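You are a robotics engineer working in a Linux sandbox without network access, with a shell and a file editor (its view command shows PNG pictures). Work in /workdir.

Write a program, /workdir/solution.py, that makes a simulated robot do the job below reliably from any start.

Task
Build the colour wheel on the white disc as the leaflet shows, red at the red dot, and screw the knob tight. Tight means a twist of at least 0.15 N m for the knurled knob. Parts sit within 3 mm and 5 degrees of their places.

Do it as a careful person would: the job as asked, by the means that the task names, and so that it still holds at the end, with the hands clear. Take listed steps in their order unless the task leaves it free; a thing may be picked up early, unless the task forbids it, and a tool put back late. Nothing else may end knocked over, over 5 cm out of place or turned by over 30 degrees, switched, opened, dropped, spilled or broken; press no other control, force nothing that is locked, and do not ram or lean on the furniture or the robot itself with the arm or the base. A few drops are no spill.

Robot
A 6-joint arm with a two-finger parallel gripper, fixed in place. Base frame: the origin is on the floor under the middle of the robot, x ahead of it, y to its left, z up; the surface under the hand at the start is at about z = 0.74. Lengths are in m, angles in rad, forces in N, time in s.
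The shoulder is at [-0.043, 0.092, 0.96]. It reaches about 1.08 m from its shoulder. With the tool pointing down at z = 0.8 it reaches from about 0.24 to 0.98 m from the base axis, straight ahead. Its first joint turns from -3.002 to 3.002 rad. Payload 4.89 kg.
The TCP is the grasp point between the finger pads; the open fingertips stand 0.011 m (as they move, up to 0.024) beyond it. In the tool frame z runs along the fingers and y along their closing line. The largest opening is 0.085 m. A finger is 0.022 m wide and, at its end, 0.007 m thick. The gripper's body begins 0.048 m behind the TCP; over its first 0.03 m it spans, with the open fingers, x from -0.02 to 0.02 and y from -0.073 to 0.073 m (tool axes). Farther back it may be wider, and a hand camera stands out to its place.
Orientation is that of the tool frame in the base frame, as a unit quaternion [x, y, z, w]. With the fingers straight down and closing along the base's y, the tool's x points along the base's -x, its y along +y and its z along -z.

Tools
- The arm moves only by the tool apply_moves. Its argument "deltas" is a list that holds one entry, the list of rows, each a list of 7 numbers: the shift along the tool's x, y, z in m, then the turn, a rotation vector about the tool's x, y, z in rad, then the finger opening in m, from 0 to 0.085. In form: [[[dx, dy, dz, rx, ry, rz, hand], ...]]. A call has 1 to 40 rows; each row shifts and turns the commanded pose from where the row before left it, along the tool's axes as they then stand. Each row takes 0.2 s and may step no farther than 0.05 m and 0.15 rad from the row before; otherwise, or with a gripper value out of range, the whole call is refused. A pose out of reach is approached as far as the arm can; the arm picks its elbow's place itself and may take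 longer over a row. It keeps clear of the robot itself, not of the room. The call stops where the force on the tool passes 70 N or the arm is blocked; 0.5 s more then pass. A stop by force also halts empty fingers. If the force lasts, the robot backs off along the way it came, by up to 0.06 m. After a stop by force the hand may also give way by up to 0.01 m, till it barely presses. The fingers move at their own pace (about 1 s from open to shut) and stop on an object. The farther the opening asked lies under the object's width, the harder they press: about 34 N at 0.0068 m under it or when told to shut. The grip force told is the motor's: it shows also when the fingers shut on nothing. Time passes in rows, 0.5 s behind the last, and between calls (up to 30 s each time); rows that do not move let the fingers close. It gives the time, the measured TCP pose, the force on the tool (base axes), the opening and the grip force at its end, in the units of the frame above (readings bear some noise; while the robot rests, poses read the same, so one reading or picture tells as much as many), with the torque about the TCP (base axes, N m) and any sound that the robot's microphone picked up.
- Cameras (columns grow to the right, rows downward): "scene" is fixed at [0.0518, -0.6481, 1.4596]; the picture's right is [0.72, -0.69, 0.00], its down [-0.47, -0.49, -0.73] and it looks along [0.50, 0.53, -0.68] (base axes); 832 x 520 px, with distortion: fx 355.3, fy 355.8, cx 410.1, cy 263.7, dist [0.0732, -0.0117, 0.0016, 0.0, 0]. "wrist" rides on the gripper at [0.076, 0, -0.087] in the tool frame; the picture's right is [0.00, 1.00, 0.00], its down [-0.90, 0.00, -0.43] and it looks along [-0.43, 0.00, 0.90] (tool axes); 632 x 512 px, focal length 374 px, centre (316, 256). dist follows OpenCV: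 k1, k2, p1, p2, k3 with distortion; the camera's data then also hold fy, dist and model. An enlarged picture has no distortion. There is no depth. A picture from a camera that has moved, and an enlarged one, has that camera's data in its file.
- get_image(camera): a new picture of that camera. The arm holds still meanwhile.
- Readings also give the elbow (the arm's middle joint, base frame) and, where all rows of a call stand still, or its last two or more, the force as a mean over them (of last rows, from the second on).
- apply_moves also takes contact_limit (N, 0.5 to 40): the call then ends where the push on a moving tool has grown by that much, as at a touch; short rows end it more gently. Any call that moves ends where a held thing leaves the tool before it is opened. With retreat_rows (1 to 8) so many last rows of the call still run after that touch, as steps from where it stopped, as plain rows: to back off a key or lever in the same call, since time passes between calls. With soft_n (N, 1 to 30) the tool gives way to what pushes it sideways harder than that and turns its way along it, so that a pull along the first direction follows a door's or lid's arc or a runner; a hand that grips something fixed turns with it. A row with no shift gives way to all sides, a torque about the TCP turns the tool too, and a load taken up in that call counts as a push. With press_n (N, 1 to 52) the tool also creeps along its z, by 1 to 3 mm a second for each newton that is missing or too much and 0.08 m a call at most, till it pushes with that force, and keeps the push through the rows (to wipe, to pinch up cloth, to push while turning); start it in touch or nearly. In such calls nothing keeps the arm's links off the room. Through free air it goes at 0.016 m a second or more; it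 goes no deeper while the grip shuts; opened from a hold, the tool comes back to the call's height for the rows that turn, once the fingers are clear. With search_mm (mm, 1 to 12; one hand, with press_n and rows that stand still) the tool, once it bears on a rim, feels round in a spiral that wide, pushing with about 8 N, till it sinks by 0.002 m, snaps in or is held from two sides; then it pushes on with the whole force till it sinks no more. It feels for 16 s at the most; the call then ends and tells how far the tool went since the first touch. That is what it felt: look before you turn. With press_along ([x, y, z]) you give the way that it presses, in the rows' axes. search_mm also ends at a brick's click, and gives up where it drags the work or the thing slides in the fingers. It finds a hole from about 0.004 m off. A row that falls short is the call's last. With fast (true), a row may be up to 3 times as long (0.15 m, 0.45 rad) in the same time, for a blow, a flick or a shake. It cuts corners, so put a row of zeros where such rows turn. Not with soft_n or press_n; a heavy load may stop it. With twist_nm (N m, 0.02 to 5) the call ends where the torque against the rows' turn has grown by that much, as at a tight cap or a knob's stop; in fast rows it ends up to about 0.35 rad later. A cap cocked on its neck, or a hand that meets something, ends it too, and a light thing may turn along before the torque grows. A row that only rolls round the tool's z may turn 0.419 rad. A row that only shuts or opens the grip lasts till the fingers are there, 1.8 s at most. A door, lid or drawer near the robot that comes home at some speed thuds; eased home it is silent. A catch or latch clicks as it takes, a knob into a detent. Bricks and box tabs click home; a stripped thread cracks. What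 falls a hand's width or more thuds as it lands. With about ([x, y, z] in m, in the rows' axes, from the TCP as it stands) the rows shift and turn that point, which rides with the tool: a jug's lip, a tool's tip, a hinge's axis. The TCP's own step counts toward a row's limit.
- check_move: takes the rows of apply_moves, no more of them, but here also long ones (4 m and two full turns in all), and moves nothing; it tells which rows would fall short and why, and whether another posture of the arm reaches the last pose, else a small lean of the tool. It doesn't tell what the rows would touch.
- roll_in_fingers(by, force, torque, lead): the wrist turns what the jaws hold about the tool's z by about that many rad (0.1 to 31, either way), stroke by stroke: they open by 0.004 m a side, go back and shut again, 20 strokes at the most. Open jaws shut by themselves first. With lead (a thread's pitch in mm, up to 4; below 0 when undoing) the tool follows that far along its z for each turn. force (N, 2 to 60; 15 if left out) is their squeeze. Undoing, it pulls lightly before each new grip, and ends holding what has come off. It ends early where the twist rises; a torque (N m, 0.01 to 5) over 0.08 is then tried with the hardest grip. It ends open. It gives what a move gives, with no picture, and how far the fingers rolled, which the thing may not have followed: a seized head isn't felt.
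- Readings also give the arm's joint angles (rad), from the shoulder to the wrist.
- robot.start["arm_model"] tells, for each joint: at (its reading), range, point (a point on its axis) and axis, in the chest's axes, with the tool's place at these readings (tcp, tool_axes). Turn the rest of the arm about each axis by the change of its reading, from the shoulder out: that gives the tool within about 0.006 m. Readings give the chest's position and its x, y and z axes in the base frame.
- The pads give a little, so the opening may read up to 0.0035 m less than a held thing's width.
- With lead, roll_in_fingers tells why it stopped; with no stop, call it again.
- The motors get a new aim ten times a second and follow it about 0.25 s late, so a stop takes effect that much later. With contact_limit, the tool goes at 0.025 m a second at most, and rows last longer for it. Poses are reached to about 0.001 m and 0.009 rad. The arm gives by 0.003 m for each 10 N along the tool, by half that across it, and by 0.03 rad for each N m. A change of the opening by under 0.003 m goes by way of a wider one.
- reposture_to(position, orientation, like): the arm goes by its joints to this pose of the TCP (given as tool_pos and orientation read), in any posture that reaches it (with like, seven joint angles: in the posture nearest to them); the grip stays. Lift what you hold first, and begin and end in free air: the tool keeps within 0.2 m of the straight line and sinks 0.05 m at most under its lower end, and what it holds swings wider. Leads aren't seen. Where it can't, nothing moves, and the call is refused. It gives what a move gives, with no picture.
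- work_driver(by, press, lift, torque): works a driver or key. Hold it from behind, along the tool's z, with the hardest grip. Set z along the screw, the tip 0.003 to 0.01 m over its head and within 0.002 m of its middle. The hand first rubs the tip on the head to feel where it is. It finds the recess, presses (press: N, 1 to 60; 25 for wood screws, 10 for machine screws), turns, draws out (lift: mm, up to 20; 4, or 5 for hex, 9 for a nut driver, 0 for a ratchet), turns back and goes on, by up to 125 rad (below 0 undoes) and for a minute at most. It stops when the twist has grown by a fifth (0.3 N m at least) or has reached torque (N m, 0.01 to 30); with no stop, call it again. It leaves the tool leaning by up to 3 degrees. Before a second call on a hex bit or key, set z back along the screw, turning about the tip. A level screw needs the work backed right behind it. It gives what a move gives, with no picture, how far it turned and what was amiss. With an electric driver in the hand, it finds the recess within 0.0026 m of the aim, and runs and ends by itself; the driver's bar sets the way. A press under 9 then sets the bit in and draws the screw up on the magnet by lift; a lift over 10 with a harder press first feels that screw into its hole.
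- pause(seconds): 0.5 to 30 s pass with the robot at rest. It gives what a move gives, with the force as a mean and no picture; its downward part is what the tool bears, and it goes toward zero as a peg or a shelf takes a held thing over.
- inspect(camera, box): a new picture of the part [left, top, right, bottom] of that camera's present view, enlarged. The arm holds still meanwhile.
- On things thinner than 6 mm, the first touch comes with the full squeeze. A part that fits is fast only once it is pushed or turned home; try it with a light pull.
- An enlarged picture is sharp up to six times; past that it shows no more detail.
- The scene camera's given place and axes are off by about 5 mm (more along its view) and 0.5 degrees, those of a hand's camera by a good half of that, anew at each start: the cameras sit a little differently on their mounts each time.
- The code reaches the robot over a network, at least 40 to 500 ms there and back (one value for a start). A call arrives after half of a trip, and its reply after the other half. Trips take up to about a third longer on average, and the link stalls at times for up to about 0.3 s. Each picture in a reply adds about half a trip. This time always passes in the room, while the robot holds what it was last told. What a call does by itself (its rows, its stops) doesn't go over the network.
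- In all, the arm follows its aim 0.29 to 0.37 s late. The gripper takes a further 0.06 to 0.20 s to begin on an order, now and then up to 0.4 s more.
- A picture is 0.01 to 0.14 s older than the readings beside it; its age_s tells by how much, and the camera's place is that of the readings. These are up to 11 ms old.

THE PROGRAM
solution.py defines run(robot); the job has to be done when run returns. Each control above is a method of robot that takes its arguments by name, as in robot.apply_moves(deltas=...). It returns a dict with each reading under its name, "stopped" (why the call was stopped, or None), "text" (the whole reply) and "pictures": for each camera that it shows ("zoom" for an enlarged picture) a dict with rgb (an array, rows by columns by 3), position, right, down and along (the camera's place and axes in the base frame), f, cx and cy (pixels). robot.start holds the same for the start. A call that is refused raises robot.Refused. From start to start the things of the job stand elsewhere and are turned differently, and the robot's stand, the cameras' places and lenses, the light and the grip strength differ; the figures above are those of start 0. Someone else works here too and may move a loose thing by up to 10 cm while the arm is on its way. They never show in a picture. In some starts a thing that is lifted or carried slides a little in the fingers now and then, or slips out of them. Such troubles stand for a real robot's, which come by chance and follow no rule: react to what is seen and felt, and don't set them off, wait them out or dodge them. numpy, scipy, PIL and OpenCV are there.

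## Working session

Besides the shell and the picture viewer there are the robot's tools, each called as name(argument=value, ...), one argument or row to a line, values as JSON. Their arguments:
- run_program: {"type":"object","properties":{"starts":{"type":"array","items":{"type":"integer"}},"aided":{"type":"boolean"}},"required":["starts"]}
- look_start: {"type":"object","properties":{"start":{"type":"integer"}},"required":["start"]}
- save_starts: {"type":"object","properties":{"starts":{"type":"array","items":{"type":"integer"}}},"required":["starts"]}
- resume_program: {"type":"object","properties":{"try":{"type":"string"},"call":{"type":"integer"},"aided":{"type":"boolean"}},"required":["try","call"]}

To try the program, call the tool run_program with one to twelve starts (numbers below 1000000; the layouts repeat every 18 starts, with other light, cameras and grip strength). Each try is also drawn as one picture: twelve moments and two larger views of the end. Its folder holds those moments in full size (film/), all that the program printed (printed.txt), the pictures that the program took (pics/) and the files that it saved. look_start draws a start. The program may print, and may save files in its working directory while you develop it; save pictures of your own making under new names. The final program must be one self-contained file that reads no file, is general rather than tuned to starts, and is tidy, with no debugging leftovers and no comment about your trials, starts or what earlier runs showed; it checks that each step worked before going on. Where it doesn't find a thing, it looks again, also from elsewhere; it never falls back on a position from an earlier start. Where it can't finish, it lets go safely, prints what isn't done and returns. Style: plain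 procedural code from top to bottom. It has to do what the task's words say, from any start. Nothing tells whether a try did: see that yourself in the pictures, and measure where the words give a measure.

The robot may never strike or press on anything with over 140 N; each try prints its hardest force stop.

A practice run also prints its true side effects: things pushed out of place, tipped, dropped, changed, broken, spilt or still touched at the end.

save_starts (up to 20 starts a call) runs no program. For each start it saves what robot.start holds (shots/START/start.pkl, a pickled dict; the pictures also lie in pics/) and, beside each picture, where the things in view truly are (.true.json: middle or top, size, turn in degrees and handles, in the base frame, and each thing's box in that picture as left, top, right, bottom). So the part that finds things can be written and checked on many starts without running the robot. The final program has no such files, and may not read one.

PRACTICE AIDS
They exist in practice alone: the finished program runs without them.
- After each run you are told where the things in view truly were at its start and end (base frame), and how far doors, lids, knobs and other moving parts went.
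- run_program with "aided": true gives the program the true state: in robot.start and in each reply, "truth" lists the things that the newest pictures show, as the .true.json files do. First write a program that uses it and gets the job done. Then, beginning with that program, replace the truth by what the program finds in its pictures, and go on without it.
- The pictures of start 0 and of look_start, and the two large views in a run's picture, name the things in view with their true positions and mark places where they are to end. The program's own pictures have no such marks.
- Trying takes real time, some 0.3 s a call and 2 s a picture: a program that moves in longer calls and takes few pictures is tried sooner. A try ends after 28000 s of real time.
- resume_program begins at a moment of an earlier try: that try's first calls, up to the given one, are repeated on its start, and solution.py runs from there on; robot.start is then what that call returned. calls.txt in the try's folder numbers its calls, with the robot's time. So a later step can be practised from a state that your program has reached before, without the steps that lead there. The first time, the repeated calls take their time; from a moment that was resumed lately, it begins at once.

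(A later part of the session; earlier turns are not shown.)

```bash
cd /workdir && sed -n 420,642p dev/p3_job.py; cat dev/hooks.py dev/b.sh dev/sl.sh
```

```text
    goal = grip_pose(pose, way, lean)
    above = within_reach(shifted(goal, 0.017 * UP))
    job.opening = way[4]
    move(job, above, step=0.008, still=2)
    align(job, above)
    blocked = move(job, goal, step=0.002, contact_limit=5.0)
    if not blocked:
        set_fingers(job, way[3] - 0.012)
    if blocked or not -0.004 < job.width - way[3] < (0.0025 if direct else 0.014):
        print(f"the fingers did not get hold of the {name} part")
        set_fingers(job, way[4])
        job.failed.append((name, way[1:3]))
        locate(job, name)
        return False
    job.holding, job.held_width = name, job.width
    job.grip = np.linalg.inv(job.tool) @ job.loose.pop(name)
    if direct:
        job.grip[1, 3] = 0.0  # the fingers have centred it
    job.failed.clear()
    return direct


def free_spot(job):
    """A pose of the tool that sets the held part down flat, clear of the rest and in easy reach."""
    part, points = job.tool @ job.grip, obstacles(job, job.holding)
    level = rotation(np.cross(part[:3, 2], UP) / np.sinc(tilt_of(part) / np.pi)) @ part[:3, :3]
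    upright = tilt_of(make_pose(part[:3, 3], level) @ np.linalg.inv(job.grip)) < 0.1
    turn = np.copysign(0.7, roll_of(job.tool)) if upright else 0.0
    spots = []
    for x in np.arange(job.area[..., 0].min(), job.area[..., 0].max(), 0.02):
        for y in np.arange(job.area[..., 1].min(), job.area[..., 1].max(), 0.02):
            spot = np.array([x, y, job.table])
            inside = cv2.pointPolygonTest(job.area, (float(x), float(y)), True) > -0.02
            if inside and 0.42 < np.hypot(*(spot - SHOULDER)[:2]) < 0.88:
                room = np.linalg.norm(points[:, :2] - spot[:2], axis=1).min()
                spots.append((np.linalg.norm(spot - part[:3, 3]) + 15 * max(0, 0.07 - room), x, y))
    goals = []
    for cost, x, y in sorted(spots)[:40]:
        swing = np.cross(outward(part[:3, 3]), outward((x, y)))[2] + turn
        goal = make_pose((x, y, job.table), rotation(swing * UP) @ level) @ np.linalg.inv(job.grip)
        cost += 60 * max(0, 0.008 - clearance(goal, job.width + 0.01, points))
        goals.append((cost + (abs(roll_of(goal)) > ROLL_LIMIT - 0.3 * tilt_of(goal)), goal))
    return min(goals, key=lambda goal: goal[0])[1]


def carry(job, goal):
    """Take the held part to a pose over the table, as low as the things on the way allow."""
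    points = obstacles(job, job.holding)
    z = max(job.tool[2, 3], goal[2, 3]) + 0.012
    for z in np.arange(z, z + 0.1, 0.01):
        ends = [within_reach(shifted(pose, (z - pose[2, 3]) * UP)) for pose in (job.tool, goal)]
        clear = True
        for tool in waypoints(*ends, 0.015):
            load = np.vstack(bodies(job.holding, tool @ job.grip))
            near = np.linalg.norm(points[:, :2] - (tool @ job.grip)[:2, 3], axis=1) < 0.06
            clear = (clear and clearance(tool, job.width, points) > 0.01
                     and points[near, 2].max(initial=job.table) < load[:, 2].min() - 0.01)
        if clear:
            break
    for end, step in zip(ends, (0.012, 0.03)):
        if move(job, end, step=step):
            set_fingers(job, job.opening)
        if not still_held(job):
            return


def set_aside(job):
    """Lay the held part on a free spot of the table, to be gripped afresh."""
    name, goal = job.holding, free_spot(job)
    carry(job, goal)
    if still_held(job):
        move(job, shifted(goal, -0.012 * UP), step=0.004, contact_limit=4.0)
        job.loose[name] = flat_pose(*(job.tool @ job.grip)[:2, 3], job.table, yaw_of(job.tool @ job.grip))
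        let_go(job)
    locate(job, name)


# ---------------------------------------------------------------- putting parts in their places

def bring_to_seat(job, name, height):
    """Carry the held part to this height over its place; a block goes round the stud, not over it."""
    goal = seat_goal(job, name, job.grip, height * UP)
    rise(job, goal[2, 3])
    if not still_held(job):
        return
    targets, centre = [goal], job.disc[:3, 3]
    start, end = ((pose[:3, 3] - centre) * [1, 1, 0] for pose in (job.tool, goal))
    way = (start - end) / max(np.linalg.norm(start - end), 1e-6)
    if name in HUES and -2 * end @ way > 0.03 and np.linalg.norm(start - end) > 0.03:
        entry = end - 2 * (end @ way) * way
        first, last = np.arctan2(entry[1], entry[0]), np.arctan2(end[1], end[0])
        angles = first + wrap(last - first) * np.arange(5) / 5
        targets = [within_reach(tool_pose(centre * [1, 1, 0] + PEG_OUT * heading(angle) + goal[2, 3] * UP,
                                          roll_of(goal))) for angle in angles] + targets
    if move(job, *targets, step=0.03, still=1):
        set_fingers(job, job.opening)


def check_hold(job, view):
    """Measure how the part sits in the fingers now. Gives whether that could be made out."""
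    shape, expected = SHAPES[job.holding], job.tool @ job.grip
    flat = fit([view], shape, expected, FLAT if shape.period else (0, 1), of_load=True)
    slid = max((fit([view], shape, shifted(expected, -drop * UP), ANY, 0.006, of_load=True)
                for drop in (0.0, 0.003, 0.006)), key=lambda found: found[1])
    pose, agreement = slid if slid[1] > flat[1] + 0.08 else flat
    if agreement > 0.7:
        job.grip = np.linalg.inv(job.tool) @ pose
    return agreement > 0.7


def hover(job, name, height):
    """Bring the part over its place and measure both there. Gives whether all is set to put it in."""
    for _ in range(3):
        bring_to_seat(job, name, height)
        if not still_held(job):
            return False
        view = look(job)
        if not check_hold(job, view):
            return False
        view.load = bodies(name, job.tool @ job.grip)
        pose, agreement = fit_disc(job, [view], job.disc)
        if agreement > 0.65:
            job.disc = pose
            return True
        find_disc(job)
    return False


def height_over_seat(job, name):
    return (job.tool @ job.grip)[2, 3] - (job.disc @ seat_in_disc(name))[2, 3]


def feel_down(job, name):
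    """Let the hand feel round for the opening on whose rim the part bears."""
    rows = [[0.0] * 6 + [job.opening]] * 5
    note(job, job.robot.apply_moves(deltas=[rows], press_n=7.0, search_mm=3.5))


def put_in(job, name):
    """Lower the held part onto its peg or the stud and let go. Gives whether it went down."""
    if name in HUES:
        rim, rest, height = PEG_HEIGHT, 0.0012, 0.028
    else:
        rim = STUD_TOP - seat_in_disc(name)[2, 3]
        rest, height = (0.0015 if name == "pointer" else rim - 0.004), rim + 0.012
    for attempt in range(3):
        if not hover(job, name, height):
            return False
        if name in HUES:  # come in from a little outside, where the neighbours leave more room
            out = (job.disc @ seat_in_disc(name))[:3, 1] * 0.004
            move(job, seat_goal(job, name, job.grip, out + 0.019 * UP), step=0.005)
            move(job, seat_goal(job, name, job.grip, out + 0.013 * UP), step=0.003, contact_limit=4.0)
        if name not in HUES or not job.reply["stopped"]:
            align(job, seat_goal(job, name, job.grip, (rim + 0.003) * UP))
            move(job, seat_goal(job, name, job.grip, -0.002 * UP), step=0.002, contact_limit=7.0)
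        if not still_held(job):
            return False
        if rest < height_over_seat(job, name) < rim + 0.002:
            feel_down(job, name)
        if still_held(job) and height_over_seat(job, name) < rest:
            let_go(job)
            return True
    return False


def seen_in_place(job, name, view):
    """Whether the view shows a part in its place on the disc; notes just where it sits."""
    shape, seat = SHAPES[name], job.disc @ seat_in_disc(name)
    top = make_shape(shape.height, shape.level, [], shape.loops, shape.solids * (name == "pointer"))
    pose, agreement = fit([view], top, seat, FLAT if shape.period else (0, 1), 0.004)
    if (agreement < 0.55 or name_of(view, shape, pose) != name
            or gap(pose, seat) > 0.0025 or abs(wrap(yaw_of(pose) - yaw_of(seat))) > np.radians(3.5)):
        return False
    job.fitted[name] = np.linalg.inv(job.disc) @ pose
    return True


def fit_part(job, name):
    """Get one part from the table into its place, whatever goes amiss on the way."""
    for _ in range(12):
        if name not in job.loose:
            locate(job, name)
        direct = pick_up(job, name)
        if not job.holding:
            continue
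        if direct and put_in(job, name):
            if name == "knob":
                return
            job.fitted[name] = seat_in_disc(name)
            if seen_in_place(job, name, view_disc(job)):
                return
            print(f"the {name} part does not sit in its place")
            del job.fitted[name]
            job.loose[name] = job.disc @ seat_in_disc(name)
        if still_held(job):
            set_aside(job)
        else:
            locate(job, name)
    raise RuntimeError(f"the {name} part could not be put in its place")


def tighten(job):
    """Run the knob down the thread and twist it tight."""
    for _ in range(5):
        reply = job.robot.roll_in_fingers(by=25.0, torque=0.25, lead=1.0)
        note(job, reply)
        if reply["stopped"]:
            break
    job.opening = job.width
    job.fitted["knob"] = seat_in_disc("knob")


def run(robot):
    job = SimpleNamespace(robot=robot, table=TABLE, mount=np.zeros(6), opening=OPEN, holding=None, grip=None,
                          held_width=0.0, disc=None, leaflet=None, area=None, loose={}, fitted={}, failed=[])
    note(job, robot.start)
    calibrate(job)
    survey(job)
    for name in PARTS:
        fit_part(job, name)
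    tighten(job)
    view = view_disc(job)
    print([(name, seen_in_place(job, name, view)) for name in PARTS])


# ======== development hooks
import pickle as _pk, time as _time
_L=[]; _J=[None]
def _fmt(v):
    if isinstance(v,np.ndarray) and v.shape==(4,4): return '<%.1f %.1f %.1f y%.1f t%.1f>'%(*(v[:3,3]*1000),np.degrees(yaw_of(v)),np.degrees(tilt_of(v)))
    if isinstance(v,np.ndarray): return str(np.round(v,4)) if v.size<9 else 'arr'
    if isinstance(v,(float,np.floating)): return '%.4f'%v
    if isinstance(v,(tuple,list)): return '('+', '.join(_fmt(a) for a in v)+')'
    if isinstance(v,dict): return '{'+', '.join(k+':'+_fmt(a) for k,a in v.items())+'}'
    if isinstance(v,SimpleNamespace): return 'V%d'%v.n if hasattr(v,'n') else ('leaflet '+_fmt(vars(v)) if hasattr(v,'front') else '.')
    return str(v)[:150]
_depth=[0]
def _trace(name,pre=False):
    f=globals()[name]
    def g(*a,**k):
        if pre: print('  '*_depth[0]+'>',name,_fmt([x for x in a if isinstance(x,(str,float))]),'t=%.0f'%_J[0].reply['time'] if _J[0] else '')
        _depth[0]+=1
        try: r=f(*a,**k)
        finally: _depth[0]-=1
        if not pre or r is not None: print('  '*_depth[0]+name,_fmt([x for x in a if isinstance(x,(str,float))]),'=',_fmt(r))
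        return r
    globals()[name]=g
for _n in 'calibrate survey fit_part pick_up put_in set_aside locate find_disc tighten feel_down'.split(): _trace(_n,True)
for _n in 'disc_in parts_in find_leaflet fallen_part plan_grip free_spot seen_in_place touch_down'.split(): _trace(_n)
_note=note
def note(job,reply):
    _J[0]=job; r=_note(job,reply)
    extra=[l for l in reply['text'].split('\n') if not l.startswith(('time','tool_pos','orient','ft_','mean force','width','grasp_f','joint','elbow','chest','stopped in'))]
    if r or extra: print('  '*_depth[0]+'! t=%.0f'%reply['time'],_fmt(job.tool),'F',reply['ft_force'],'w',reply['width'],(r or '')[:110],extra)
    return r
_look=look
def look(job):
    v=_look(job); v.n=len(_L)
    _L.append(dict(rgb=cv2.imencode('.png',(v.rgb*255).round().astype(np.uint8))[1],**{k:getattr(v,k) for k in('tool','opening','camera','focal','centre','lens','load')},mount=job.mount.copy(),
        holding=job.holding,grip=None if job.grip is None else job.grip.copy(),disc=job.disc,fitted=dict(job.fitted),loose=dict(job.loose),truth=job.reply.get('truth')))
    return v
_fit=fit
def fit(views,shape,pose,*a,**k):
    p,ag=_fit(views,shape,pose,*a,**k)
    import sys; who=sys._getframe(1).f_code.co_name
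    if who not in('parts_in','fallen_part','<genexpr>'):
        d=np.linalg.inv(pose)@p
        print('  '*_depth[0]+'fit',who,_fmt(views),_fmt(p),'d',np.round(d[:3,3]*1000,1),np.round(np.degrees(Rotation.from_matrix(d[:3,:3]).as_rotvec()),1),'ag %.2f'%ag, np.round(views[0].mount*1000,1) if k.get('calibrate') else '')
    return p,ag
_let_go=let_go
def let_go(job):
    print('  '*_depth[0]+'let_go',_fmt(np.linalg.inv(job.disc@seat_in_disc(job.holding))@job.tool@job.grip),job.reply['ft_force'],'tool tilt %.1f roll %.0f'%(np.degrees(tilt_of(job.tool)),np.degrees(roll_of(job.tool)))); _let_go(job)
_run=run
def run(robot):
    t0=_time.process_time()
    try: _run(robot)
    finally:
        _pk.dump(_L,open('views.pkl','wb')); print('cpu %.0f'%(_time.process_time()-t0),'pictures',len(_L))
cd /workdir; cat dev/p1_geometry.py dev/p2_vision.py dev/p3_job.py > dev/main.py; cat dev/main.py dev/hooks.py > solution.py; python3 -c "import ast;ast.parse(open('solution.py').read())"; python3 -m pyflakes dev/main.py 2>/dev/null
# short log: sl.sh file
grep -v "genexpr\|^time:\|^\[(" $1 | sed 's/stopped in row \([0-9]*\): the force on the tool changed.*/touch \1/; s/stopped in row [0-9]*: it sank and bears again.*first touch/sank/; s/ 7[34][09]\.[0-9] y/ y/g; s/ t0\.0>/>/g' | cut -c1-${2:-170}
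```

```bash
cd /workdir && cat dev/lib.py; cat dev/base.py; cat dev/mm.py; ls runs; ls runs/012_start0; nproc; free -g
```

```text
exec(open('/workdir/dev/main.py').read())
import pickle,time,glob,sys
def rundir(r,s='*'): return sorted(glob.glob('/workdir/runs/%03d_start%s'%(int(r),s)))[0]
def load(r,s='*'):
    V=[]
    for i,d in enumerate(pickle.load(open(rundir(r,s)+'/views.pkl','rb'))):
        V.append(SimpleNamespace(**d,n=i)); V[-1].load=V[-1].load or []
    return V
def dec(v):
    if v.rgb.ndim<3:
        v.rgb=cv2.imdecode(v.rgb,1).astype(np.float32)/255; v.lab=cv2.cvtColor(v.rgb,cv2.COLOR_RGB2Lab)
    return v
def jobof(v): return SimpleNamespace(table=TABLE,fitted=v.fitted,disc=v.disc,leaflet=None,loose=v.loose,holding=v.holding,grip=v.grip,tool=v.tool,mount=v.mount)
def overlay(v,shape,pose,of_load=False,covers=(),sc=3,reach=0.0008,size=None,gamma=.7):
    dec(v); mask=unhidden(v,of_load)
    pts,n,t,ok=find_edges(v,shape,pose,mask,reach)
    px=project(v,transform(pose,pts))
    im=cv2.resize((v.rgb**gamma*255).astype(np.uint8)[...,::-1],None,fx=sc,fy=sc,interpolation=cv2.INTER_CUBIC)
    f=lambda p:tuple(((p+.5)*sc-.5).round().astype(int).tolist())
    for a,b,o in zip(px,t,ok):
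        cv2.circle(im,f(a),2,(0,255,0) if o else (0,0,255),-1)
        if o: cv2.line(im,f(a),f(b),(0,255,255),1)
    if size:
        c=f(project(v,transform(pose,np.array([0,0,shape.level])))); im=cv2.getRectSubPix(im,size,c)
    cv2.putText(im,'V%d'%v.n,(5,20),0,.7,(255,255,255),2)
    return im
def plain(v,gamma=.8):
    im=(dec(v).rgb**gamma*255).astype(np.uint8)[...,::-1].copy(); cv2.putText(im,'V%d'%v.n,(5,20),0,.7,(0,255,255),2); return im
def mont(ims,nc,out='/workdir/dev/a.png'):
    ims=list(ims)
    while len(ims)%nc: ims.append(ims[0]*0)
    cv2.imwrite(out,np.vstack([np.hstack(ims[i:i+nc]) for i in range(0,len(ims),nc)]))
def allv(sh): return np.vstack(sh.loops+sh.solids)
def collect(v,sh,P,reach,covers=(),of_load=False):
    pts,n,t,ok=find_edges(v,sh,P,unhidden(v,of_load),reach)
    A=allv(sh); segs=[];o=0
    for l in sh.loops:
        segs+=[(o+i,o+(i+1)%len(l)) for i in range(len(l))]; o+=len(l)
    for s in sh.solids:
        h=cv2.convexHull(project(v,transform(P,s)).astype(np.float32),returnPoints=False)[:,0]
        segs+=[(o+h[i],o+h[(i+1)%len(h)]) for i in range(len(h))]; o+=len(s)
    segs=np.array(segs); a=A[segs[:,0]]; d=A[segs[:,1]]-a
    pts,n,t=pts[ok],n[ok],t[ok]
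    u=np.clip(((pts[:,None]-a)*d).sum(-1)/(d*d).sum(-1),0,1); dist=np.linalg.norm(a+u[...,None]*d-pts[:,None],axis=-1); j=dist.argmin(1)
    return segs[j],u[np.arange(len(j)),j],n,t
def fit_model(mk,g0,items,reach=.0015):
    # items: (view,pose,of_load)
    ng=len(g0); x=np.zeros(ng+3*len(items))
    def po(x,i): return items[i][1]@flat_pose(x[ng+3*i]*1e-3,x[ng+3*i+1]*1e-3,0,x[ng+3*i+2]*1e-2)
    for r in (reach,reach*.6,reach*.6):
        sh=mk(g0+x[:ng]*1e-3)
        E=[collect(v,sh,po(x,i),r,(),ol) for i,(v,p,ol) in enumerate(items)]
        def res(x):
            A0=allv(mk(g0+x[:ng]*1e-3)); out=[]
            for i,(sg,u,n,t) in enumerate(E):
                A=transform(po(x,i),A0); p=A[sg[:,0]]*(1-u[:,None])+A[sg[:,1]]*u[:,None]
                out.append(((project(items[i][0],p)-t)*n).sum(1))
            return np.r_[np.concatenate(out),.2*x]
        x=least_squares(res,x,loss='cauchy',f_scale=.7,max_nfev=12).x
    return g0+x[:ng]*1e-3,[po(x,i) for i in range(len(items))],np.median(abs(res(x)))
import numpy as np, cv2, pickle
from scipy.spatial.transform import Rotation as Rot
def pose(r): return np.array(r['tool_pos']), Rot.from_quat(r['orientation']).as_matrix()
def down(yaw, tilt=0):
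    c,s=np.cos(yaw),np.sin(yaw)
    R=np.array([[-c,-s,0],[-s,c,0],[0,0,-1.]])
    return R@Rot.from_rotvec([0,-tilt,0]).as_matrix()
def rows_to(p0,R0,p1,R1,hand,step=0.045,ang=0.14):
    rv=Rot.from_matrix(R0.T@R1).as_rotvec()
    n=max(1,int(np.ceil(max(np.linalg.norm(p1-p0)/step,np.linalg.norm(rv)/ang))))
    rows=[];R=R0
    for i in range(n):
        rows.append([*map(float,R.T@(p1-p0)/n),*map(float,rv/n),float(hand)]); R=R@Rot.from_rotvec(rv/n).as_matrix()
    return rows
class S: log=[]
def init(robot):
    S.r=robot.start; S.p,S.R=pose(S.r)
def rep(tag=''):
    p1,R1=pose(S.r)
    print(tag,np.round(S.p,4),'err',np.round((p1-S.p)*1000,1),'rot',np.round(1000*Rot.from_matrix(R1@S.R.T).as_rotvec(),1),S.r['stopped'],'t',S.r['time'],'F',S.r['ft_force'],'w',S.r['width'],S.r['grasp_force'])
def go(robot,p,R,hand,step=0.045,still=0,**k):
    p=np.array(p,float)
    rows=rows_to(S.p,S.R,p,R,hand,step)+[[0,0,0,0,0,0,hand]]*still
    for i in range(0,len(rows),40):
        S.r=robot.apply_moves(deltas=[rows[i:i+40]],**k)
    S.p,S.R=p,R
    rep('go')
    if S.r['stopped']: S.p,S.R=pose(S.r)
    return S.r
def snap(robot,tag,box=None,camera='wrist'):
    r=robot.inspect(camera=camera,box=box) if box else robot.get_image(camera=camera)
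    pic=r['pictures']['zoom' if box else camera]
    S.log.append(dict(tag=tag,pic=pic,r={k:v for k,v in S.r.items() if k!='pictures'},keys=list(r)))
    return pic
def dump(): pickle.dump(S.log,open('log.pkl','wb'))
import sys,cv2,numpy as np
out=sys.argv[1]; nc=int(sys.argv[2]); w=int(sys.argv[3]); fs=sys.argv[4:]
ims=[]
for f in fs:
    im=cv2.imread(f); h=int(w*0.81); sc=min(w/im.shape[1],h/im.shape[0]); im=cv2.resize(im,None,fx=sc,fy=sc,interpolation=cv2.INTER_AREA if sc<1 else cv2.INTER_CUBIC)
    c=np.zeros((h,w,3),np.uint8); c[:im.shape[0],:im.shape[1]]=im[:h,:w]; cv2.putText(c,'/'.join(f.replace('/pics','').split('/')[-2:])[-32:],(4,14),0,0.45,(0,255,255),1); ims.append(c)
while len(ims)%nc: ims.append(ims[0]*0)
cv2.imwrite(out,np.vstack([np.hstack(ims[i:i+nc]) for i in range(0,len(ims),nc)]))
002_start1
003_start16
004_start16
005_start16
006_start16
007_start16
011_start0
012_start0
012_start1
012_start2
012_start3
013_start2
014_start2
014_start5
015_start0
015_start2
calls.txt
film
film.png
pics
printed.txt
solution.py
views.pkl
2
               total        used        free      shared  buff/cache   available
Mem:               3           0           3           0           0           3
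Swap:              0           0           0
```

```bash
cd /workdir && sh dev/sl.sh runs/012_start0/printed.txt 150 | head -150
```

```text
> calibrate () t=0
  > find_disc () t=0
      fit fit_disc (V0) <698.7 378.5 741.6 y-135.0 t0.3> d [ 0.6 -1.3  1.6] [-0.3 -0.1  0. ] ag 0.99 
    disc_in () = <700.0 378.0 y-135.0>
  find_disc () = V0
    ! t=14 <618.3 330.1 785.7 y108.7 t0.2> F [-0.9, -0.7, 0.1] w 0.0 touch 16
  touch_down (0.7620, 1.5708) = 0.7618
  fit fit_disc (V0, V1, V2, V3, V4) <699.6 374.9 y-134.9> d [2.5 1.9 0. ] [0.  0.  0.1] ag 0.95 [-2.4 -1.4  1.3 -1.  -3.5 -1.7]
> survey () t=28
  find_leaflet () = leaflet {frame:<699.6 374.9 y43.2>, front:0.1492, left:0.1409, right:-0.3184}
  parts_in (0.4200) = {orange:<457.0 468.8 y-99.0>, pink:<844.2 86.8 y-58.9>, purple:<610.1 515.6 y-124.3>, teal:<738.0 151.3 y7.4>, blue:<567.5 614.6
  parts_in (0.4200) = {yellow:<896.1 260.4 y-172.1>}
  parts_in (0.4200) = {green:<374.8 538.1 y72.8>}
  parts_in (0.4200) = {red:<504.1 167.5 y89.4>, pointer:<444.6 285.4 y79.3>}
> fit_part (red) t=47
  > pick_up (red) t=47
    plan_grip (red) = ((0, (0, 0), 3.1416, 0.0520, 0.0630, 0.0040, True), -0.0000, True)
    fit pick_up (V9) <503.5 167.3 y89.5> d [-0.2  0.5  0. ] [0.  0.  0.1] ag 0.98 
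  pick_up (red) = True
  > put_in (red) t=58
    fit check_hold (V10) <653.8 327.4 790.0 y134.6 t0.1> d [-0.3  0.4  0. ] [ 0.  -0.  -0.1] ag 0.96 
    fit fit_disc (V10) <699.7 374.7 y-134.9> d [0.1 0.2 0. ] [ 0.  0. -0.] ag 0.95 
    let_go <-0.5 0.1 -0.2 y-0.0 t0.3> [-0.3, -0.1, 2.2] tool tilt 0.1 roll 62
  put_in (red) = True
  fit fit_disc (V11) <699.9 374.7 y-134.9> d [-0.1  0.1  0. ] [0. 0. 0.] ag 0.98 
  offset_from_seat (red) = (0.0004, 0.0032)
> fit_part (orange) t=74
  > pick_up (orange) t=74
    plan_grip (orange) = ((0, (0, 0), 3.1416, 0.0520, 0.0630, 0.0040, True), 0.0000, True)
    fit pick_up (V12) <457.1 469.1 y-99.0> d [-0.3  0.1  0. ] [ 0.  0. -0.] ag 0.97 
  pick_up (orange) = True
  > put_in (orange) t=85
    fit check_hold (V13) <633.5 374.9 788.9 y90.2 t0.3> d [-0.8  0.3  0. ] [-0.   0.  -0.3] ag 0.98 
    fit fit_disc (V13) <699.5 374.9 y-134.9> d [ 0.1 -0.5  0. ] [ 0.  0. -0.] ag 0.90 
    let_go <-0.4 -0.1 0.1 y-0.4 t0.4> [-1.9, -3.5, 4.4] tool tilt 0.6 roll 112
  put_in (orange) = True
  fit fit_disc (V14) <699.4 374.8 y-134.9> d [0.1 0.1 0. ] [0. 0. 0.] ag 0.99 
  offset_from_seat (orange) = (0.0003, 0.0042)
> fit_part (yellow) t=110
  > pick_up (yellow) t=110
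    plan_grip (yellow) = ((0, (0, 0), 3.1416, 0.0520, 0.0630, 0.0040, True), 0.0000, True)
    fit pick_up (V15) <896.1 260.0 y-172.1> d [0.1 0.4 0. ] [0.  0.  0.1] ag 0.99 
  pick_up (yellow) = True
  > put_in (yellow) t=118
    fit check_hold (V16) <652.3 422.5 790.1 y45.2 t0.2> d [-0.7  0.3 -0. ] [0.  0.  0.1] ag 0.99 
    fit fit_disc (V16) <699.7 375.2 y-134.9> d [-0.5 -0.1  0. ] [ 0.  0. -0.] ag 0.90 
    ! t=133 <653.1 421.2 791.1 y45.0 t0.6> F [-0.7, -0.6, -1.3] w 0.052 touch 7
    > feel_down (yellow) t=133
      ! t=151 <651.6 423.8 785.9 y46.2 t0.7> F [-7.9, 5.4, 7.0] w 0.052  ['the tool went since the first touch: [-0.0015, 0.0028, -0.0001]']
    let_go <0.3 3.0 -0.1 y1.2 t0.3> [-7.9, 5.4, 7.0] tool tilt 0.7 roll 159
  put_in (yellow) = True
  fit fit_disc (V17) <698.8 378.7 y-134.0> d [-1.8 -3.1  0. ] [0.  0.  0.9] ag 0.98 
  offset_from_seat (yellow) = (0.0004, 0.0042)
> fit_part (green) t=160
  > pick_up (green) t=160
    plan_grip (green) = ((0, (0, 0), 0, 0.0520, 0.0630, 0.0040, True), 0.0000, True)
    fit pick_up (V18) <375.1 537.9 y72.9> d [-0.  -0.4  0. ] [0. 0. 0.] ag 0.97 
  pick_up (green) = True
  > put_in (green) t=169
    fit check_hold (V19) <697.7 446.2 790.0 y0.9 t0.3> d [-0.6  0.   0. ] [-0.  -0.  -0.2] ag 0.95 
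    fit fit_disc (V19) <698.4 378.5 y-133.9> d [ 0.5 -0.1  0. ] [0.  0.  0.1] ag 0.96 
    let_go <0.1 0.0 0.1 y-0.3 t0.1> [0.0, -0.5, 3.3] tool tilt 0.2 roll 24
  put_in (green) = True
  fit fit_disc (V20) <698.6 378.7 y-134.0> d [-0.3  0.   0. ] [ 0.   0.  -0.1] ag 0.99 
  offset_from_seat (green) = (0.0008, 0.0011)
> fit_part (teal) t=185
  > pick_up (teal) t=185
    plan_grip (teal) = ((0, (0, 0), 0, 0.0520, 0.0630, 0.0040, True), 0.0000, True)
    fit pick_up (V21) <737.7 151.8 y7.3> d [-0.3  0.5  0. ] [ 0.   0.  -0.1] ag 0.98 
  pick_up (teal) = True
  > put_in (teal) t=195
    fit check_hold (V22) <742.3 425.3 789.2 y-43.7 t0.1> d [-0.  -0.5  0. ] [ 0. -0.  0.] ag 0.99 
    fit fit_disc (V22) <698.4 378.4 y-133.9> d [0.4 0.1 0. ] [0.  0.  0.1] ag 0.95 
    let_go <0.6 -0.2 -0.0 y0.2 t0.2> [1.8, 1.1, 2.5] tool tilt 0.5 roll 66
  put_in (teal) = True
  fit fit_disc (V23) <698.9 378.6 y-134.0> d [-0.4  0.2  0. ] [ 0.   0.  -0.1] ag 0.99 
  offset_from_seat (teal) = (0.0014, 0.0009)
> fit_part (blue) t=214
  > pick_up (blue) t=214
    plan_grip (blue) = ((0, (0, 0), 3.1416, 0.0520, 0.0630, 0.0040, True), 0.0000, True)
    fit pick_up (V24) <567.9 614.3 y-137.9> d [-0.1  0.5  0. ] [0.  0.  0.2] ag 0.99 
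  pick_up (blue) = True
  > put_in (blue) t=223
    fit check_hold (V25) <766.3 379.8 789.5 y-89.5> d [-0.3  0.3  0. ] [ 0.  -0.  -0.5] ag 0.99 
    fit fit_disc (V25) <698.8 378.5 y-134.0> d [0.1 0.  0. ] [0.  0.  0.1] ag 0.96 
    let_go <-0.4 0.1 -0.2 y-0.3 t0.1> [3.9, 0.2, 5.0] tool tilt 0.2 roll -73
  put_in (blue) = True
  fit fit_disc (V26) <698.7 378.7 y-134.0> d [-0.  -0.3  0. ] [0. 0. 0.] ag 0.99 
  offset_from_seat (blue) = (0.0002, 0.0022)
> fit_part (purple) t=241
  > pick_up (purple) t=241
    plan_grip (purple) = ((0, (0, 0), 3.1416, 0.0520, 0.0630, 0.0040, True), 0.0000, True)
    fit pick_up (V27) <610.4 515.8 y-124.2> d [-0.3  0.1  0. ] [0.  0.  0.1] ag 0.98 
  pick_up (purple) = True
  > put_in (purple) t=251
    fit check_hold (V28) <746.0 332.9 788.9 y-134.2 t0.3> d [-0.2 -0.1 -0. ] [-0. -0. -0.] ag 0.98 
    fit fit_disc (V28) <698.6 378.6 y-133.9> d [0.2 0.1 0. ] [0.  0.  0.1] ag 0.94 
    let_go <-0.9 0.1 -0.2 y0.1 t0.2> [0.5, -0.2, 2.3] tool tilt 0.4 roll -30
  put_in (purple) = True
  fit fit_disc (V29) <698.7 378.7 y-134.0> d [-0.1 -0.1  0. ] [ 0.   0.  -0.1] ag 0.98 
  offset_from_seat (purple) = (0.0005, 0.0111)
> fit_part (pink) t=268
  > pick_up (pink) t=268
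    plan_grip (pink) = ((0, (0, 0), 3.1416, 0.0520, 0.0630, 0.0040, True), -0.0000, True)
    fit pick_up (V30) <843.1 87.6 y-59.0> d [-1.3 -0.5  0. ] [ 0.   0.  -0.1] ag 1.00 
  pick_up (pink) = True
  > put_in (pink) t=281
    fit check_hold (V31) <700.2 313.8 789.6 y-179.0 t0.2> d [ 0.5 -0.2  0. ] [-0.  -0.  -0.1] ag 0.96 
    fit fit_disc (V31) <698.6 378.9 y-133.9> d [-0.1 -0.2  0. ] [0.  0.  0.1] ag 0.95 
    let_go <-0.1 0.1 0.1 y-0.0 t0.1> [-1.2, 0.0, 4.8] tool tilt 0.5 roll 14
  put_in (pink) = True
  fit fit_disc (V32) <698.7 378.8 y-134.0> d [-0.   0.2  0. ] [ 0.  0. -0.] ag 0.97 
  offset_from_seat (pink) = (0.0002, 0.0026)
> fit_part (pointer) t=299
  > pick_up (pointer) t=299
    plan_grip (pointer) = ((0.0000, (0, 0), 0.0000, 0.0220, 0.0340, 0.0058, True), 0.0000, True)
    fit pick_up (V33) <444.6 285.8 y79.3> d [0.4 0.1 0. ] [ 0.  0. -0.] ag 0.98 
  pick_up (pointer) = True
  > put_in (pointer) t=310
    fit check_hold (V34) <698.7 379.3 818.5 y-13.5 t0.1> d [ 0.1 -0.2  0. ] [-0.  -0.   0.4] ag 0.86 
    fit fit_disc (V34) <699.0 378.4 y-134.0> d [0.1 0.5 0. ] [ 0.  0. -0.] ag 0.99 
    let_go <-0.4 0.5 -0.5 y120.0 t0.1> [0.6, 0.2, 2.1] tool tilt 0.1 roll 35
  put_in (pointer) = True
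  fit fit_disc (V35) <698.4 378.6 y-134.0> d [ 0.2 -0.6  0. ] [0. 0. 0.] ag 1.00 
  offset_from_seat (pointer) = (0.0008, 0.0033)
> fit_part (knob) t=326
  > pick_up (knob) t=326
    plan_grip (knob) = ((0, (0, 0), 0.0000, 0.0275, 0.0400, 0.0030, True), 0.0000, True)
    fit pick_up (V36) <618.1 239.3 y0.0> d [0.2 0.1 0. ] [0. 0. 0.] ag 0.61 
  pick_up (knob) = True
  > put_in (knob) t=335
    fit check_hold (V37) <699.3 379.0 818.2 y15.7 t0.2> d [-0.3  0.   0. ] [ 0.  0. -0.] ag 0.76 
    fit fit_disc (V37) <698.9 378.5 y-134.0> d [-0.3  0.5  0. ] [ 0.   0.  -0.1] ag 1.00 
    ! t=346 <699.2 379.0 825.2 y-164.3 t0.2> F [-0.1, 1.3, 0.2] w 0.0275 touch 9
    let_go <-0.0 -0.4 5.2 y149.8 t0.1> [-0.1, 1.3, 0.2] tool tilt 0.2 roll 5
  put_in (knob) = True
> tighten () t=347
  ! t=414 <699.5 378.3 823.1 y45.4 t0.2> F [0.4, 1.1, 1.2] w 0.0416  ['fingers rolled: 18.326', 'strokes: 7']
  ! t=479 <698.3 378.6 822.5 y45.5 t0.3> F [0.7, -0.5, 0.7] w 0.0413  ['fingers rolled: 15.708', 'strokes: 6']
  ! t=514 <698.2 378.8 822.0 y-179.3 t0.4> F [-0.5, 0.2, -0.6] w 0.0413 the twist at the wrist rose to the torque asked for ['fingers rolled: 3.526', 
fit fit_disc (V38) <698.4 378.7 y-134.0> d [ 0.2 -0.5  0. ] [0.  0.  0.1] ag 1.00 
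offset_from_seat (red) = (0.0003, 0.0028)
offset_from_seat (orange) = (0.0004, 0.0015)
offset_from_seat (yellow) = (0.0006, 0.0021)
offset_from_seat (green) = (0.0008, 0.0017)
offset_from_seat (teal) = (0.0014, 0.0008)
offset_from_seat (blue) = (0.0002, 0.0009)
offset_from_seat (purple) = (0.0011, 0.0044)
offset_from_seat (pink) = (0.0002, 0.0023)
offset_from_seat (pointer) = (0.0008, 0.0029)
```

View /workdir/runs/012_start0/film.png

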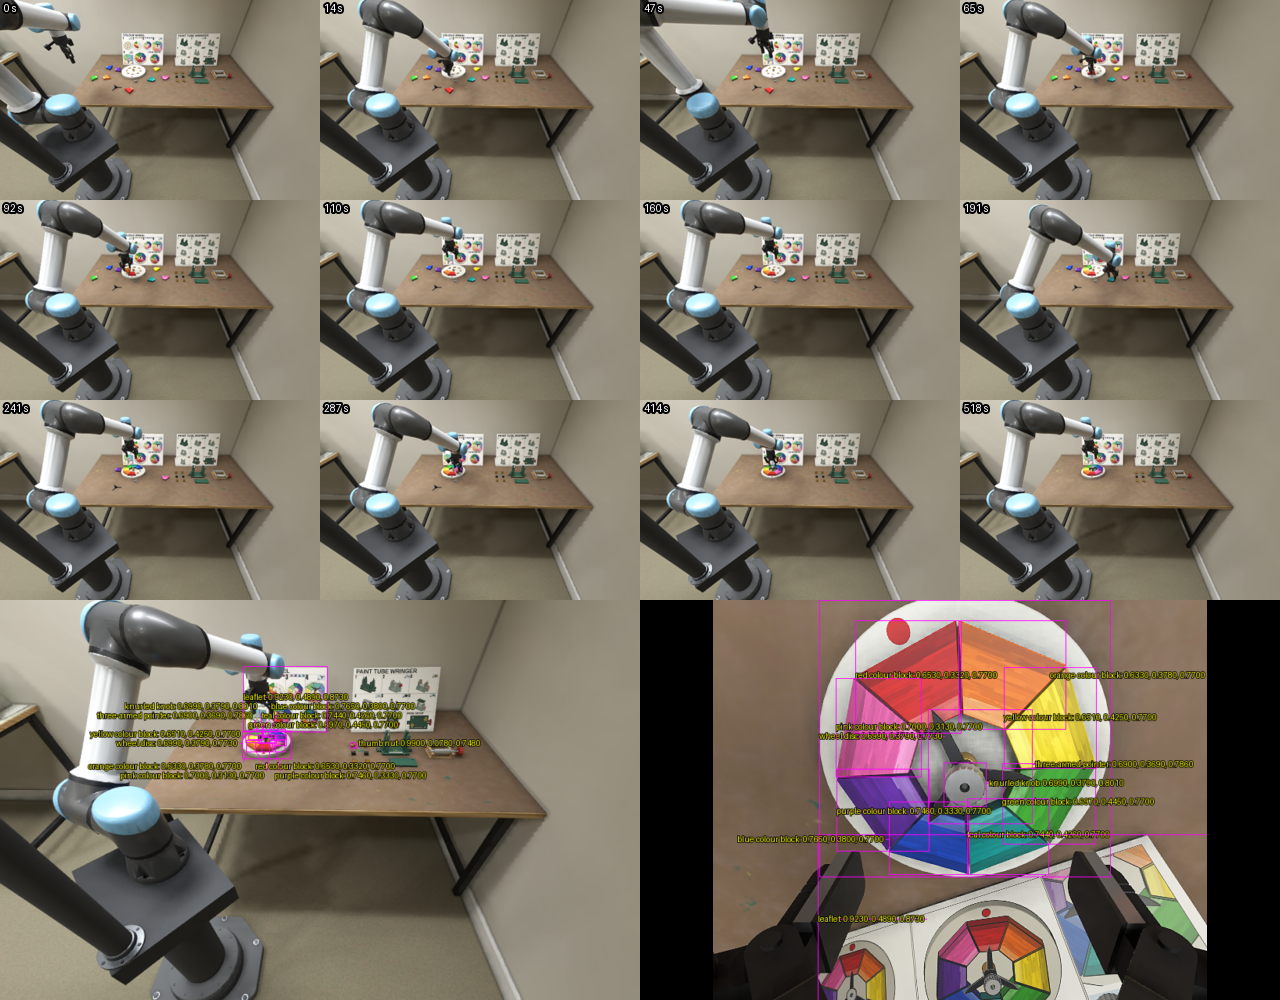

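```bash
cd /workdir && grep -h -A4 "> tighten" runs/012_start*/printed.txt | cut -c1-420; tail -5 runs/012_start0/calls.txt | cut -c1-300; ls runs/012_start0/pics | head -5; ls runs/012_start0/pics | wc -l; du -sh runs; df -h /workdir | tail -1
```

```text
> tighten () t=347
  ! t=414 <699.5 378.3 823.1 y45.4 t0.2> F [0.4, 1.1, 1.2] w 0.0416  ['fingers rolled: 18.326', 'strokes: 7']
time: 413.7 | tool_pos: [0.6995, 0.3783, 0.8231] | orientation: [0.923, 0.386, 0.001, 0.001] | ft_force: [0.4, 1.1, 1.2] | mean force: [-0.06, 0.04, -0.03] | ft_torque: [0.02, -0.02, 0.02] | width: 0.0416 | grasp_force: 0.1 | joint angles: [0.354, 0.764, 0.0, 1.346, 2.112, 1.574, 2.704] | elbow: [0.335, 0.107, 1.2644] | chest position: [-0.0, 0.0001, 0.96] | chest axes: [[1.0, 0.0, 0.0], [0.0, 1.0, 0.0], [0.0, 0.0, 1
  ! t=479 <698.3 378.6 822.5 y45.5 t0.3> F [0.7, -0.5, 0.7] w 0.0413  ['fingers rolled: 15.708', 'strokes: 6']
time: 479.0 | tool_pos: [0.6983, 0.3786, 0.8225] | orientation: [0.922, 0.387, 0.002, 0.001] | ft_force: [0.7, -0.5, 0.7] | mean force: [0.1, -0.12, -0.14] | ft_torque: [0.01, 0.01, 0.01] | width: 0.0413 | grasp_force: 0.0 | joint angles: [0.354, 0.764, 0.0, 1.351, 2.119, 1.573, 2.7] | elbow: [0.3332, 0.1067, 1.2677] | chest position: [-0.0, 0.0001, 0.96] | chest axes: [[1.0, 0.0, 0.0], [0.0, 1.0, 0.0], [0.0, 0.0, 1.
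--
> tighten () t=470
  ! t=536 <330.2 658.9 824.4 y90.7 t0.9> F [-0.2, -0.1, -0.1] w 0.042  ['fingers rolled: 18.326', 'strokes: 7']
time: 536.5 | tool_pos: [0.3302, 0.6589, 0.8244] | orientation: [0.703, 0.712, -0.004, -0.007] | ft_force: [-0.2, -0.1, -0.1] | mean force: [-0.05, -0.21, 0.03] | ft_torque: [0.02, -0.01, 0.01] | width: 0.042 | grasp_force: 0.1 | joint angles: [0.988, 0.7, 0.0, 1.459, 2.155, 1.555, 2.546] | elbow: [0.2045, 0.2311, 1.2859] | chest position: [-0.0001, 0.0, 0.9601] | chest axes: [[1.0, 0.0, 0.0], [0.0, 1.0, 0.0], [0.0, 
  ! t=602 <329.8 658.5 823.5 y80.8 t0.9> F [-0.6, 0.8, 0.0] w 0.042  ['fingers rolled: 15.882', 'strokes: 6']
time: 602.5 | tool_pos: [0.3298, 0.6585, 0.8235] | orientation: [0.762, 0.648, -0.004, -0.007] | ft_force: [-0.6, 0.8, 0.0] | mean force: [-0.07, 0.14, -0.05] | ft_torque: [-0.01, 0.02, 0.01] | width: 0.042 | grasp_force: 0.1 | joint angles: [0.986, 0.7, 0.0, 1.463, 2.161, 1.555, 2.717] | elbow: [0.2045, 0.2311, 1.2859] | chest position: [-0.0001, 0.0, 0.9601] | chest axes: [[1.0, 0.0, 0.0], [0.0, 1.0, 0.0], [0.0, 0.
--
> tighten () t=451
  ! t=518 <641.9 389.7 822.7 y49.0 t0.5> F [-0.2, -0.1, -0.1] w 0.0413  ['fingers rolled: 18.326', 'strokes: 7']
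time: 518.2 | tool_pos: [0.6419, 0.3897, 0.8227] | orientation: [0.91, 0.415, -0.001, -0.004] | ft_force: [-0.2, -0.1, -0.1] | mean force: [-0.17, -0.05, 0.16] | ft_torque: [-0.01, -0.01, 0.0] | width: 0.0413 | grasp_force: 0.0 | joint angles: [0.394, 0.679, 0.0, 1.506, 2.183, 1.562, 2.679] | elbow: [0.3015, 0.1088, 1.2914] | chest position: [-0.0001, 0.0001, 0.96] | chest axes: [[1.0, 0.0, 0.0], [0.0, 1.0, 0.0], [0.
  ! t=582 <641.2 389.6 821.6 y49.0 t0.8> F [0.3, 0.2, 0.2] w 0.0413  ['fingers rolled: 15.708', 'strokes: 6']
time: 581.9 | tool_pos: [0.6412, 0.3896, 0.8216] | orientation: [0.91, 0.415, 0.007, 0.002] | ft_force: [0.3, 0.2, 0.2] | mean force: [-0.11, 0.04, -0.09] | ft_torque: [0.02, -0.01, -0.02] | width: 0.0413 | grasp_force: 0.1 | joint angles: [0.4, 0.675, 0.0, 1.52, 2.21, 1.574, 2.684] | elbow: [0.3016, 0.1088, 1.2909] | chest position: [-0.0001, 0.0001, 0.96] | chest axes: [[1.0, 0.0, 0.0], [0.0, 1.0, 0.0], [0.0, 0.0, 
206 479.0 s roll_in_fingers
207 514.1 s roll_in_fingers
208 515.9 s apply_moves
209 517.4 s apply_moves
210 517.5 s get_image
000_scene.json
000_scene.png
000_wrist.json
000_wrist.png
001_scene.json
84
420M	runs
/dev/vda        252G  2.1G   80G   3% /
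```

```bash
cd /workdir && sh dev/sl.sh runs/012_start2/printed.txt 170 | grep -n -B3 -A22 "slipped" | head -60
```

```text
134-  pick_up (pointer) = True
135-  > put_in (pointer) t=390
136-    ! t=394 <536.5 350.0 847.4 y-163.6 t0.7> F [0.7, -0.3, -0.9] w 0.01 stopped in row 10: the held thing left the tool; the commanded pose is now the measured one []
137:the pointer part slipped out of the fingers
138-  put_in (pointer) = False
139-  > locate (pointer) t=395
140-    parts_in (0.2800) = {pointer:<431.4 310.7 y45.3>, knob:<450.2 232.2 y0.0>}
141-  > pick_up (pointer) t=397
142-    plan_grip (pointer) = ((0.0000, (0, 0), 0.0000, 0.0220, 0.0340, 0.0058, True), 0.0000, True)
143-    fit pick_up (V38) <431.4 311.0 y46.2> d [0.2 0.3 0. ] [0.  0.  0.9] ag 0.96 
144-  pick_up (pointer) = True
145-  > put_in (pointer) t=406
146-    fit check_hold (V39) <641.5 391.2 817.6 y-10.3 t0.1> d [ 0.4 -0.4  0. ] [ 0.  -0.   0.1] ag 0.88 
147-    fit fit_disc (V39) <642.7 388.8 y-130.2> d [0.  0.2 0. ] [0.  0.  0.1] ag 0.99 
148-    let_go <-0.1 0.8 -0.3 y119.7 t0.1> [-1.2, -0.9, 4.4] tool tilt 0.6 roll 33
149-  put_in (pointer) = True
150-  fit fit_disc (V40) <642.7 388.8 y-130.3> d [ 0.1 -0.   0. ] [ 0.   0.  -0.1] ag 1.00 
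151-  offset_from_seat (pointer) = (0.0007, 0.0075)
152-> fit_part (knob) t=425
153-  > pick_up (knob) t=425
154-    plan_grip (knob) = ((0, (0, 0), 0.0000, 0.0275, 0.0400, 0.0030, True), 0.0000, True)
155-    fit pick_up (V41) <450.1 232.5 y0.0> d [-0.   0.3  0. ] [0. 0. 0.] ag 0.71 
156-  pick_up (knob) = True
157-  > put_in (knob) t=437
158-    fit check_hold (V42) <644.4 388.1 821.2 y19.8 t0.4> d [ 0.1 -0.5  0. ] [ 0. -0.  0.] ag 0.86 
159-    fit fit_disc (V42) <642.7 389.0 y-130.3> d [-0.2 -0.1  0. ] [ 0.  0. -0.] ag 0.98 
```

```bash
cd /workdir && grep -h -A1 "rose to the torque" runs/012_start*/printed.txt | sed 's/joint angles.*chest axes[^|]*|//' | cut -c1-600
```

```text
  ! t=514 <698.2 378.8 822.0 y-179.3 t0.4> F [-0.5, 0.2, -0.6] w 0.0413 the twist at the wrist rose to the torque asked for ['fingers rolled: 3.526', 'strokes: 4', 'stopped: the twist at the wrist rose to the torque asked for']
time: 514.1 | tool_pos: [0.6982, 0.3788, 0.822] | orientation: [-0.006, 1.0, -0.003, 0.002] | ft_force: [-0.5, 0.2, -0.6] | mean force: [0.09, 0.06, 0.03] | ft_torque: [0.02, -0.01, -0.02] | width: 0.0413 | grasp_force: 0.0 |  fingers rolled: 3.526 | strokes: 4 | stopped: the twist at the wrist rose to the torque asked for
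fit fit_disc (V38) <698.4 378.7 739.8 y-134.0 t0.0> d [ 0.2 -0.5  0. ] [0.  0.  0.1] ag 1.00 
--
  ! t=639 <329.5 658.4 824.0 y-152.5 t1.2> F [0.5, 0.3, 0.0] w 0.0423 the twist at the wrist rose to the torque asked for ['fingers rolled: 3.578', 'strokes: 4', 'stopped: the twist at the wrist rose to the torque asked for']
time: 639.0 | tool_pos: [0.3295, 0.6584, 0.824] | orientation: [-0.238, 0.971, 0.002, -0.01] | ft_force: [0.5, 0.3, 0.0] | mean force: [-0.11, -0.05, 0.06] | ft_torque: [0.01, -0.02, 0.02] | width: 0.0423 | grasp_force: 0.0 |  fingers rolled: 3.578 | strokes: 4 | stopped: the twist at the wrist rose to the torque asked for
fit fit_disc (V46) <329.9 658.6 739.9 y-89.5 t0.0> d [0.9 0.  0. ] [0.  0.  0.1] ag 1.00 
--
  ! t=618 <641.3 389.8 821.6 y-124.6 t0.8> F [-0.5, -0.1, 0.8] w 0.0413 the twist at the wrist rose to the torque asked for ['fingers rolled: 3.979', 'strokes: 4', 'stopped: the twist at the wrist rose to the torque asked for']
time: 617.9 | tool_pos: [0.6413, 0.3898, 0.8216] | orientation: [-0.465, 0.885, 0.001, 0.007] | ft_force: [-0.5, -0.1, 0.8] | mean force: [0.12, 0.13, 0.08] | ft_torque: [0.01, 0.03, -0.03] | width: 0.0413 | grasp_force: 0.1 |  fingers rolled: 3.979 | strokes: 4 | stopped: the twist at the wrist rose to the torque asked for
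fit fit_disc (V43) <641.5 389.5 740.0 y-130.5 t0.0> d [ 0.4 -1.2  0. ] [ 0.   0.  -0.2] ag 1.00 
```

```bash
cd /workdir && cat > solution.py <<'EOF'
import numpy as np
from scipy.spatial.transform import Rotation as R
def run(robot):
    r=robot.apply_moves(deltas=[[[0,0,0,0,0,0,0.0]]*3])
    print(r['width'],r['grasp_force'],r['ft_torque'])
    for i in range(14):
        r=robot.apply_moves(deltas=[[[0,0,0,0,0,0.012,0.0]]+[[0,0,0,0,0,0,0.0]]*3])
        print(i,np.round(R.from_quat(r['orientation']).as_euler('zyx')[0],4),r['ft_torque'],r['stopped'],[l for l in r['text'].split('\n') if 'sound' in l])
    robot.apply_moves(deltas=[[[0,0,0,0,0,0,0.05]]*3+[[0,0,-0.04,0,0,0,0.05]]*3])
EOF
```

```text
(no output)
```

resume_program(
  try="012_start0",
  call=207,
  aided=true,
)

```text
start 0: the program ran to its end; ended at 364 s after 16 calls; force stops 0; side effects: none; picture: runs/016_start0/film.png
truly, at the start (base frame, m): wheel disc middle [0.7, 0.375, 0.773], turned -45.0 degrees; red colour block middle [0.504, 0.168, 0.748], turned 89.0 degrees; orange colour block middle [0.457, 0.469, 0.748], turned -99.0 degrees; yellow colour block middle [0.896, 0.26, 0.748], turned -172.0 degrees; green colour block middle [0.375, 0.538, 0.748], turned 73.0 degrees; teal colour block middle [0.737, 0.152, 0.748], turned 7.0 degrees; blue colour block middle [0.568, 0.614, 0.748], turned -138.0 degrees; purple colour block middle [0.61, 0.516, 0.748], turned -124.0 degrees; pink colour block middle [0.843, 0.087, 0.748], turned -59.0 degrees; three-armed pointer middle [0.455, 0.277, 0.747], turned 49.0 degrees; knurled knob middle [0.618, 0.239, 0.748], turned 113.0 degrees
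truly, at the end (base frame, m): wheel disc middle [0.698, 0.373, 0.773], turned -44.0 degrees; red colour block middle [0.652, 0.326, 0.77], turned 136.0 degrees; orange colour block middle [0.632, 0.372, 0.77], turned 91.0 degrees; yellow colour block middle [0.65, 0.419, 0.77], turned 46.0 degrees; green colour block middle [0.693, 0.446, 0.777], turned 1.0 degrees; teal colour block middle [0.737, 0.152, 0.748], turned 7.0 degrees; blue colour block middle [0.568, 0.614, 0.748], turned -138.0 degrees; purple colour block middle [0.61, 0.516, 0.748], turned -124.0 degrees; pink colour block middle [0.843, 0.087, 0.748], turned -59.0 degrees; three-armed pointer middle [0.455, 0.277, 0.747], turned 49.0 degrees; knurled knob middle [0.618, 0.239, 0.748], turned 113.0 degrees; leaflet middle [0.923, 0.489, 0.873], turned -46.0 degrees
0.0 27.6 [0.01, 0.0, -0.02]
0 2.8971 [-0.03, -0.02, 0.0] None []
1 2.907 [0.01, 0.01, 0.0] None []
2 2.9152 [-0.03, -0.03, -0.01] None []
3 2.9333 [-0.01, 0.02, -0.04] None []
4 2.9433 [0.01, -0.02, 0.03] None []
5 2.9512 [0.04, 0.01, -0.03] None []
6 2.9693 [0.01, -0.02, 0.0] None []
7 2.9815 [-0.05, -0.03, 0.04] None []
8 2.9874 [0.0, 0.02, -0.02] None []
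9 3.0035 [-0.05, -0.01, -0.01] None []
10 3.0115 [0.03, 0.0, -0.01] None []
11 3.0275 [0.0, 0.01, -0.03] None []
12 3.0376 [0.0, 0.02, 0.05] None []
13 3.0536 [0.0, -0.02, 0.01] None []
```

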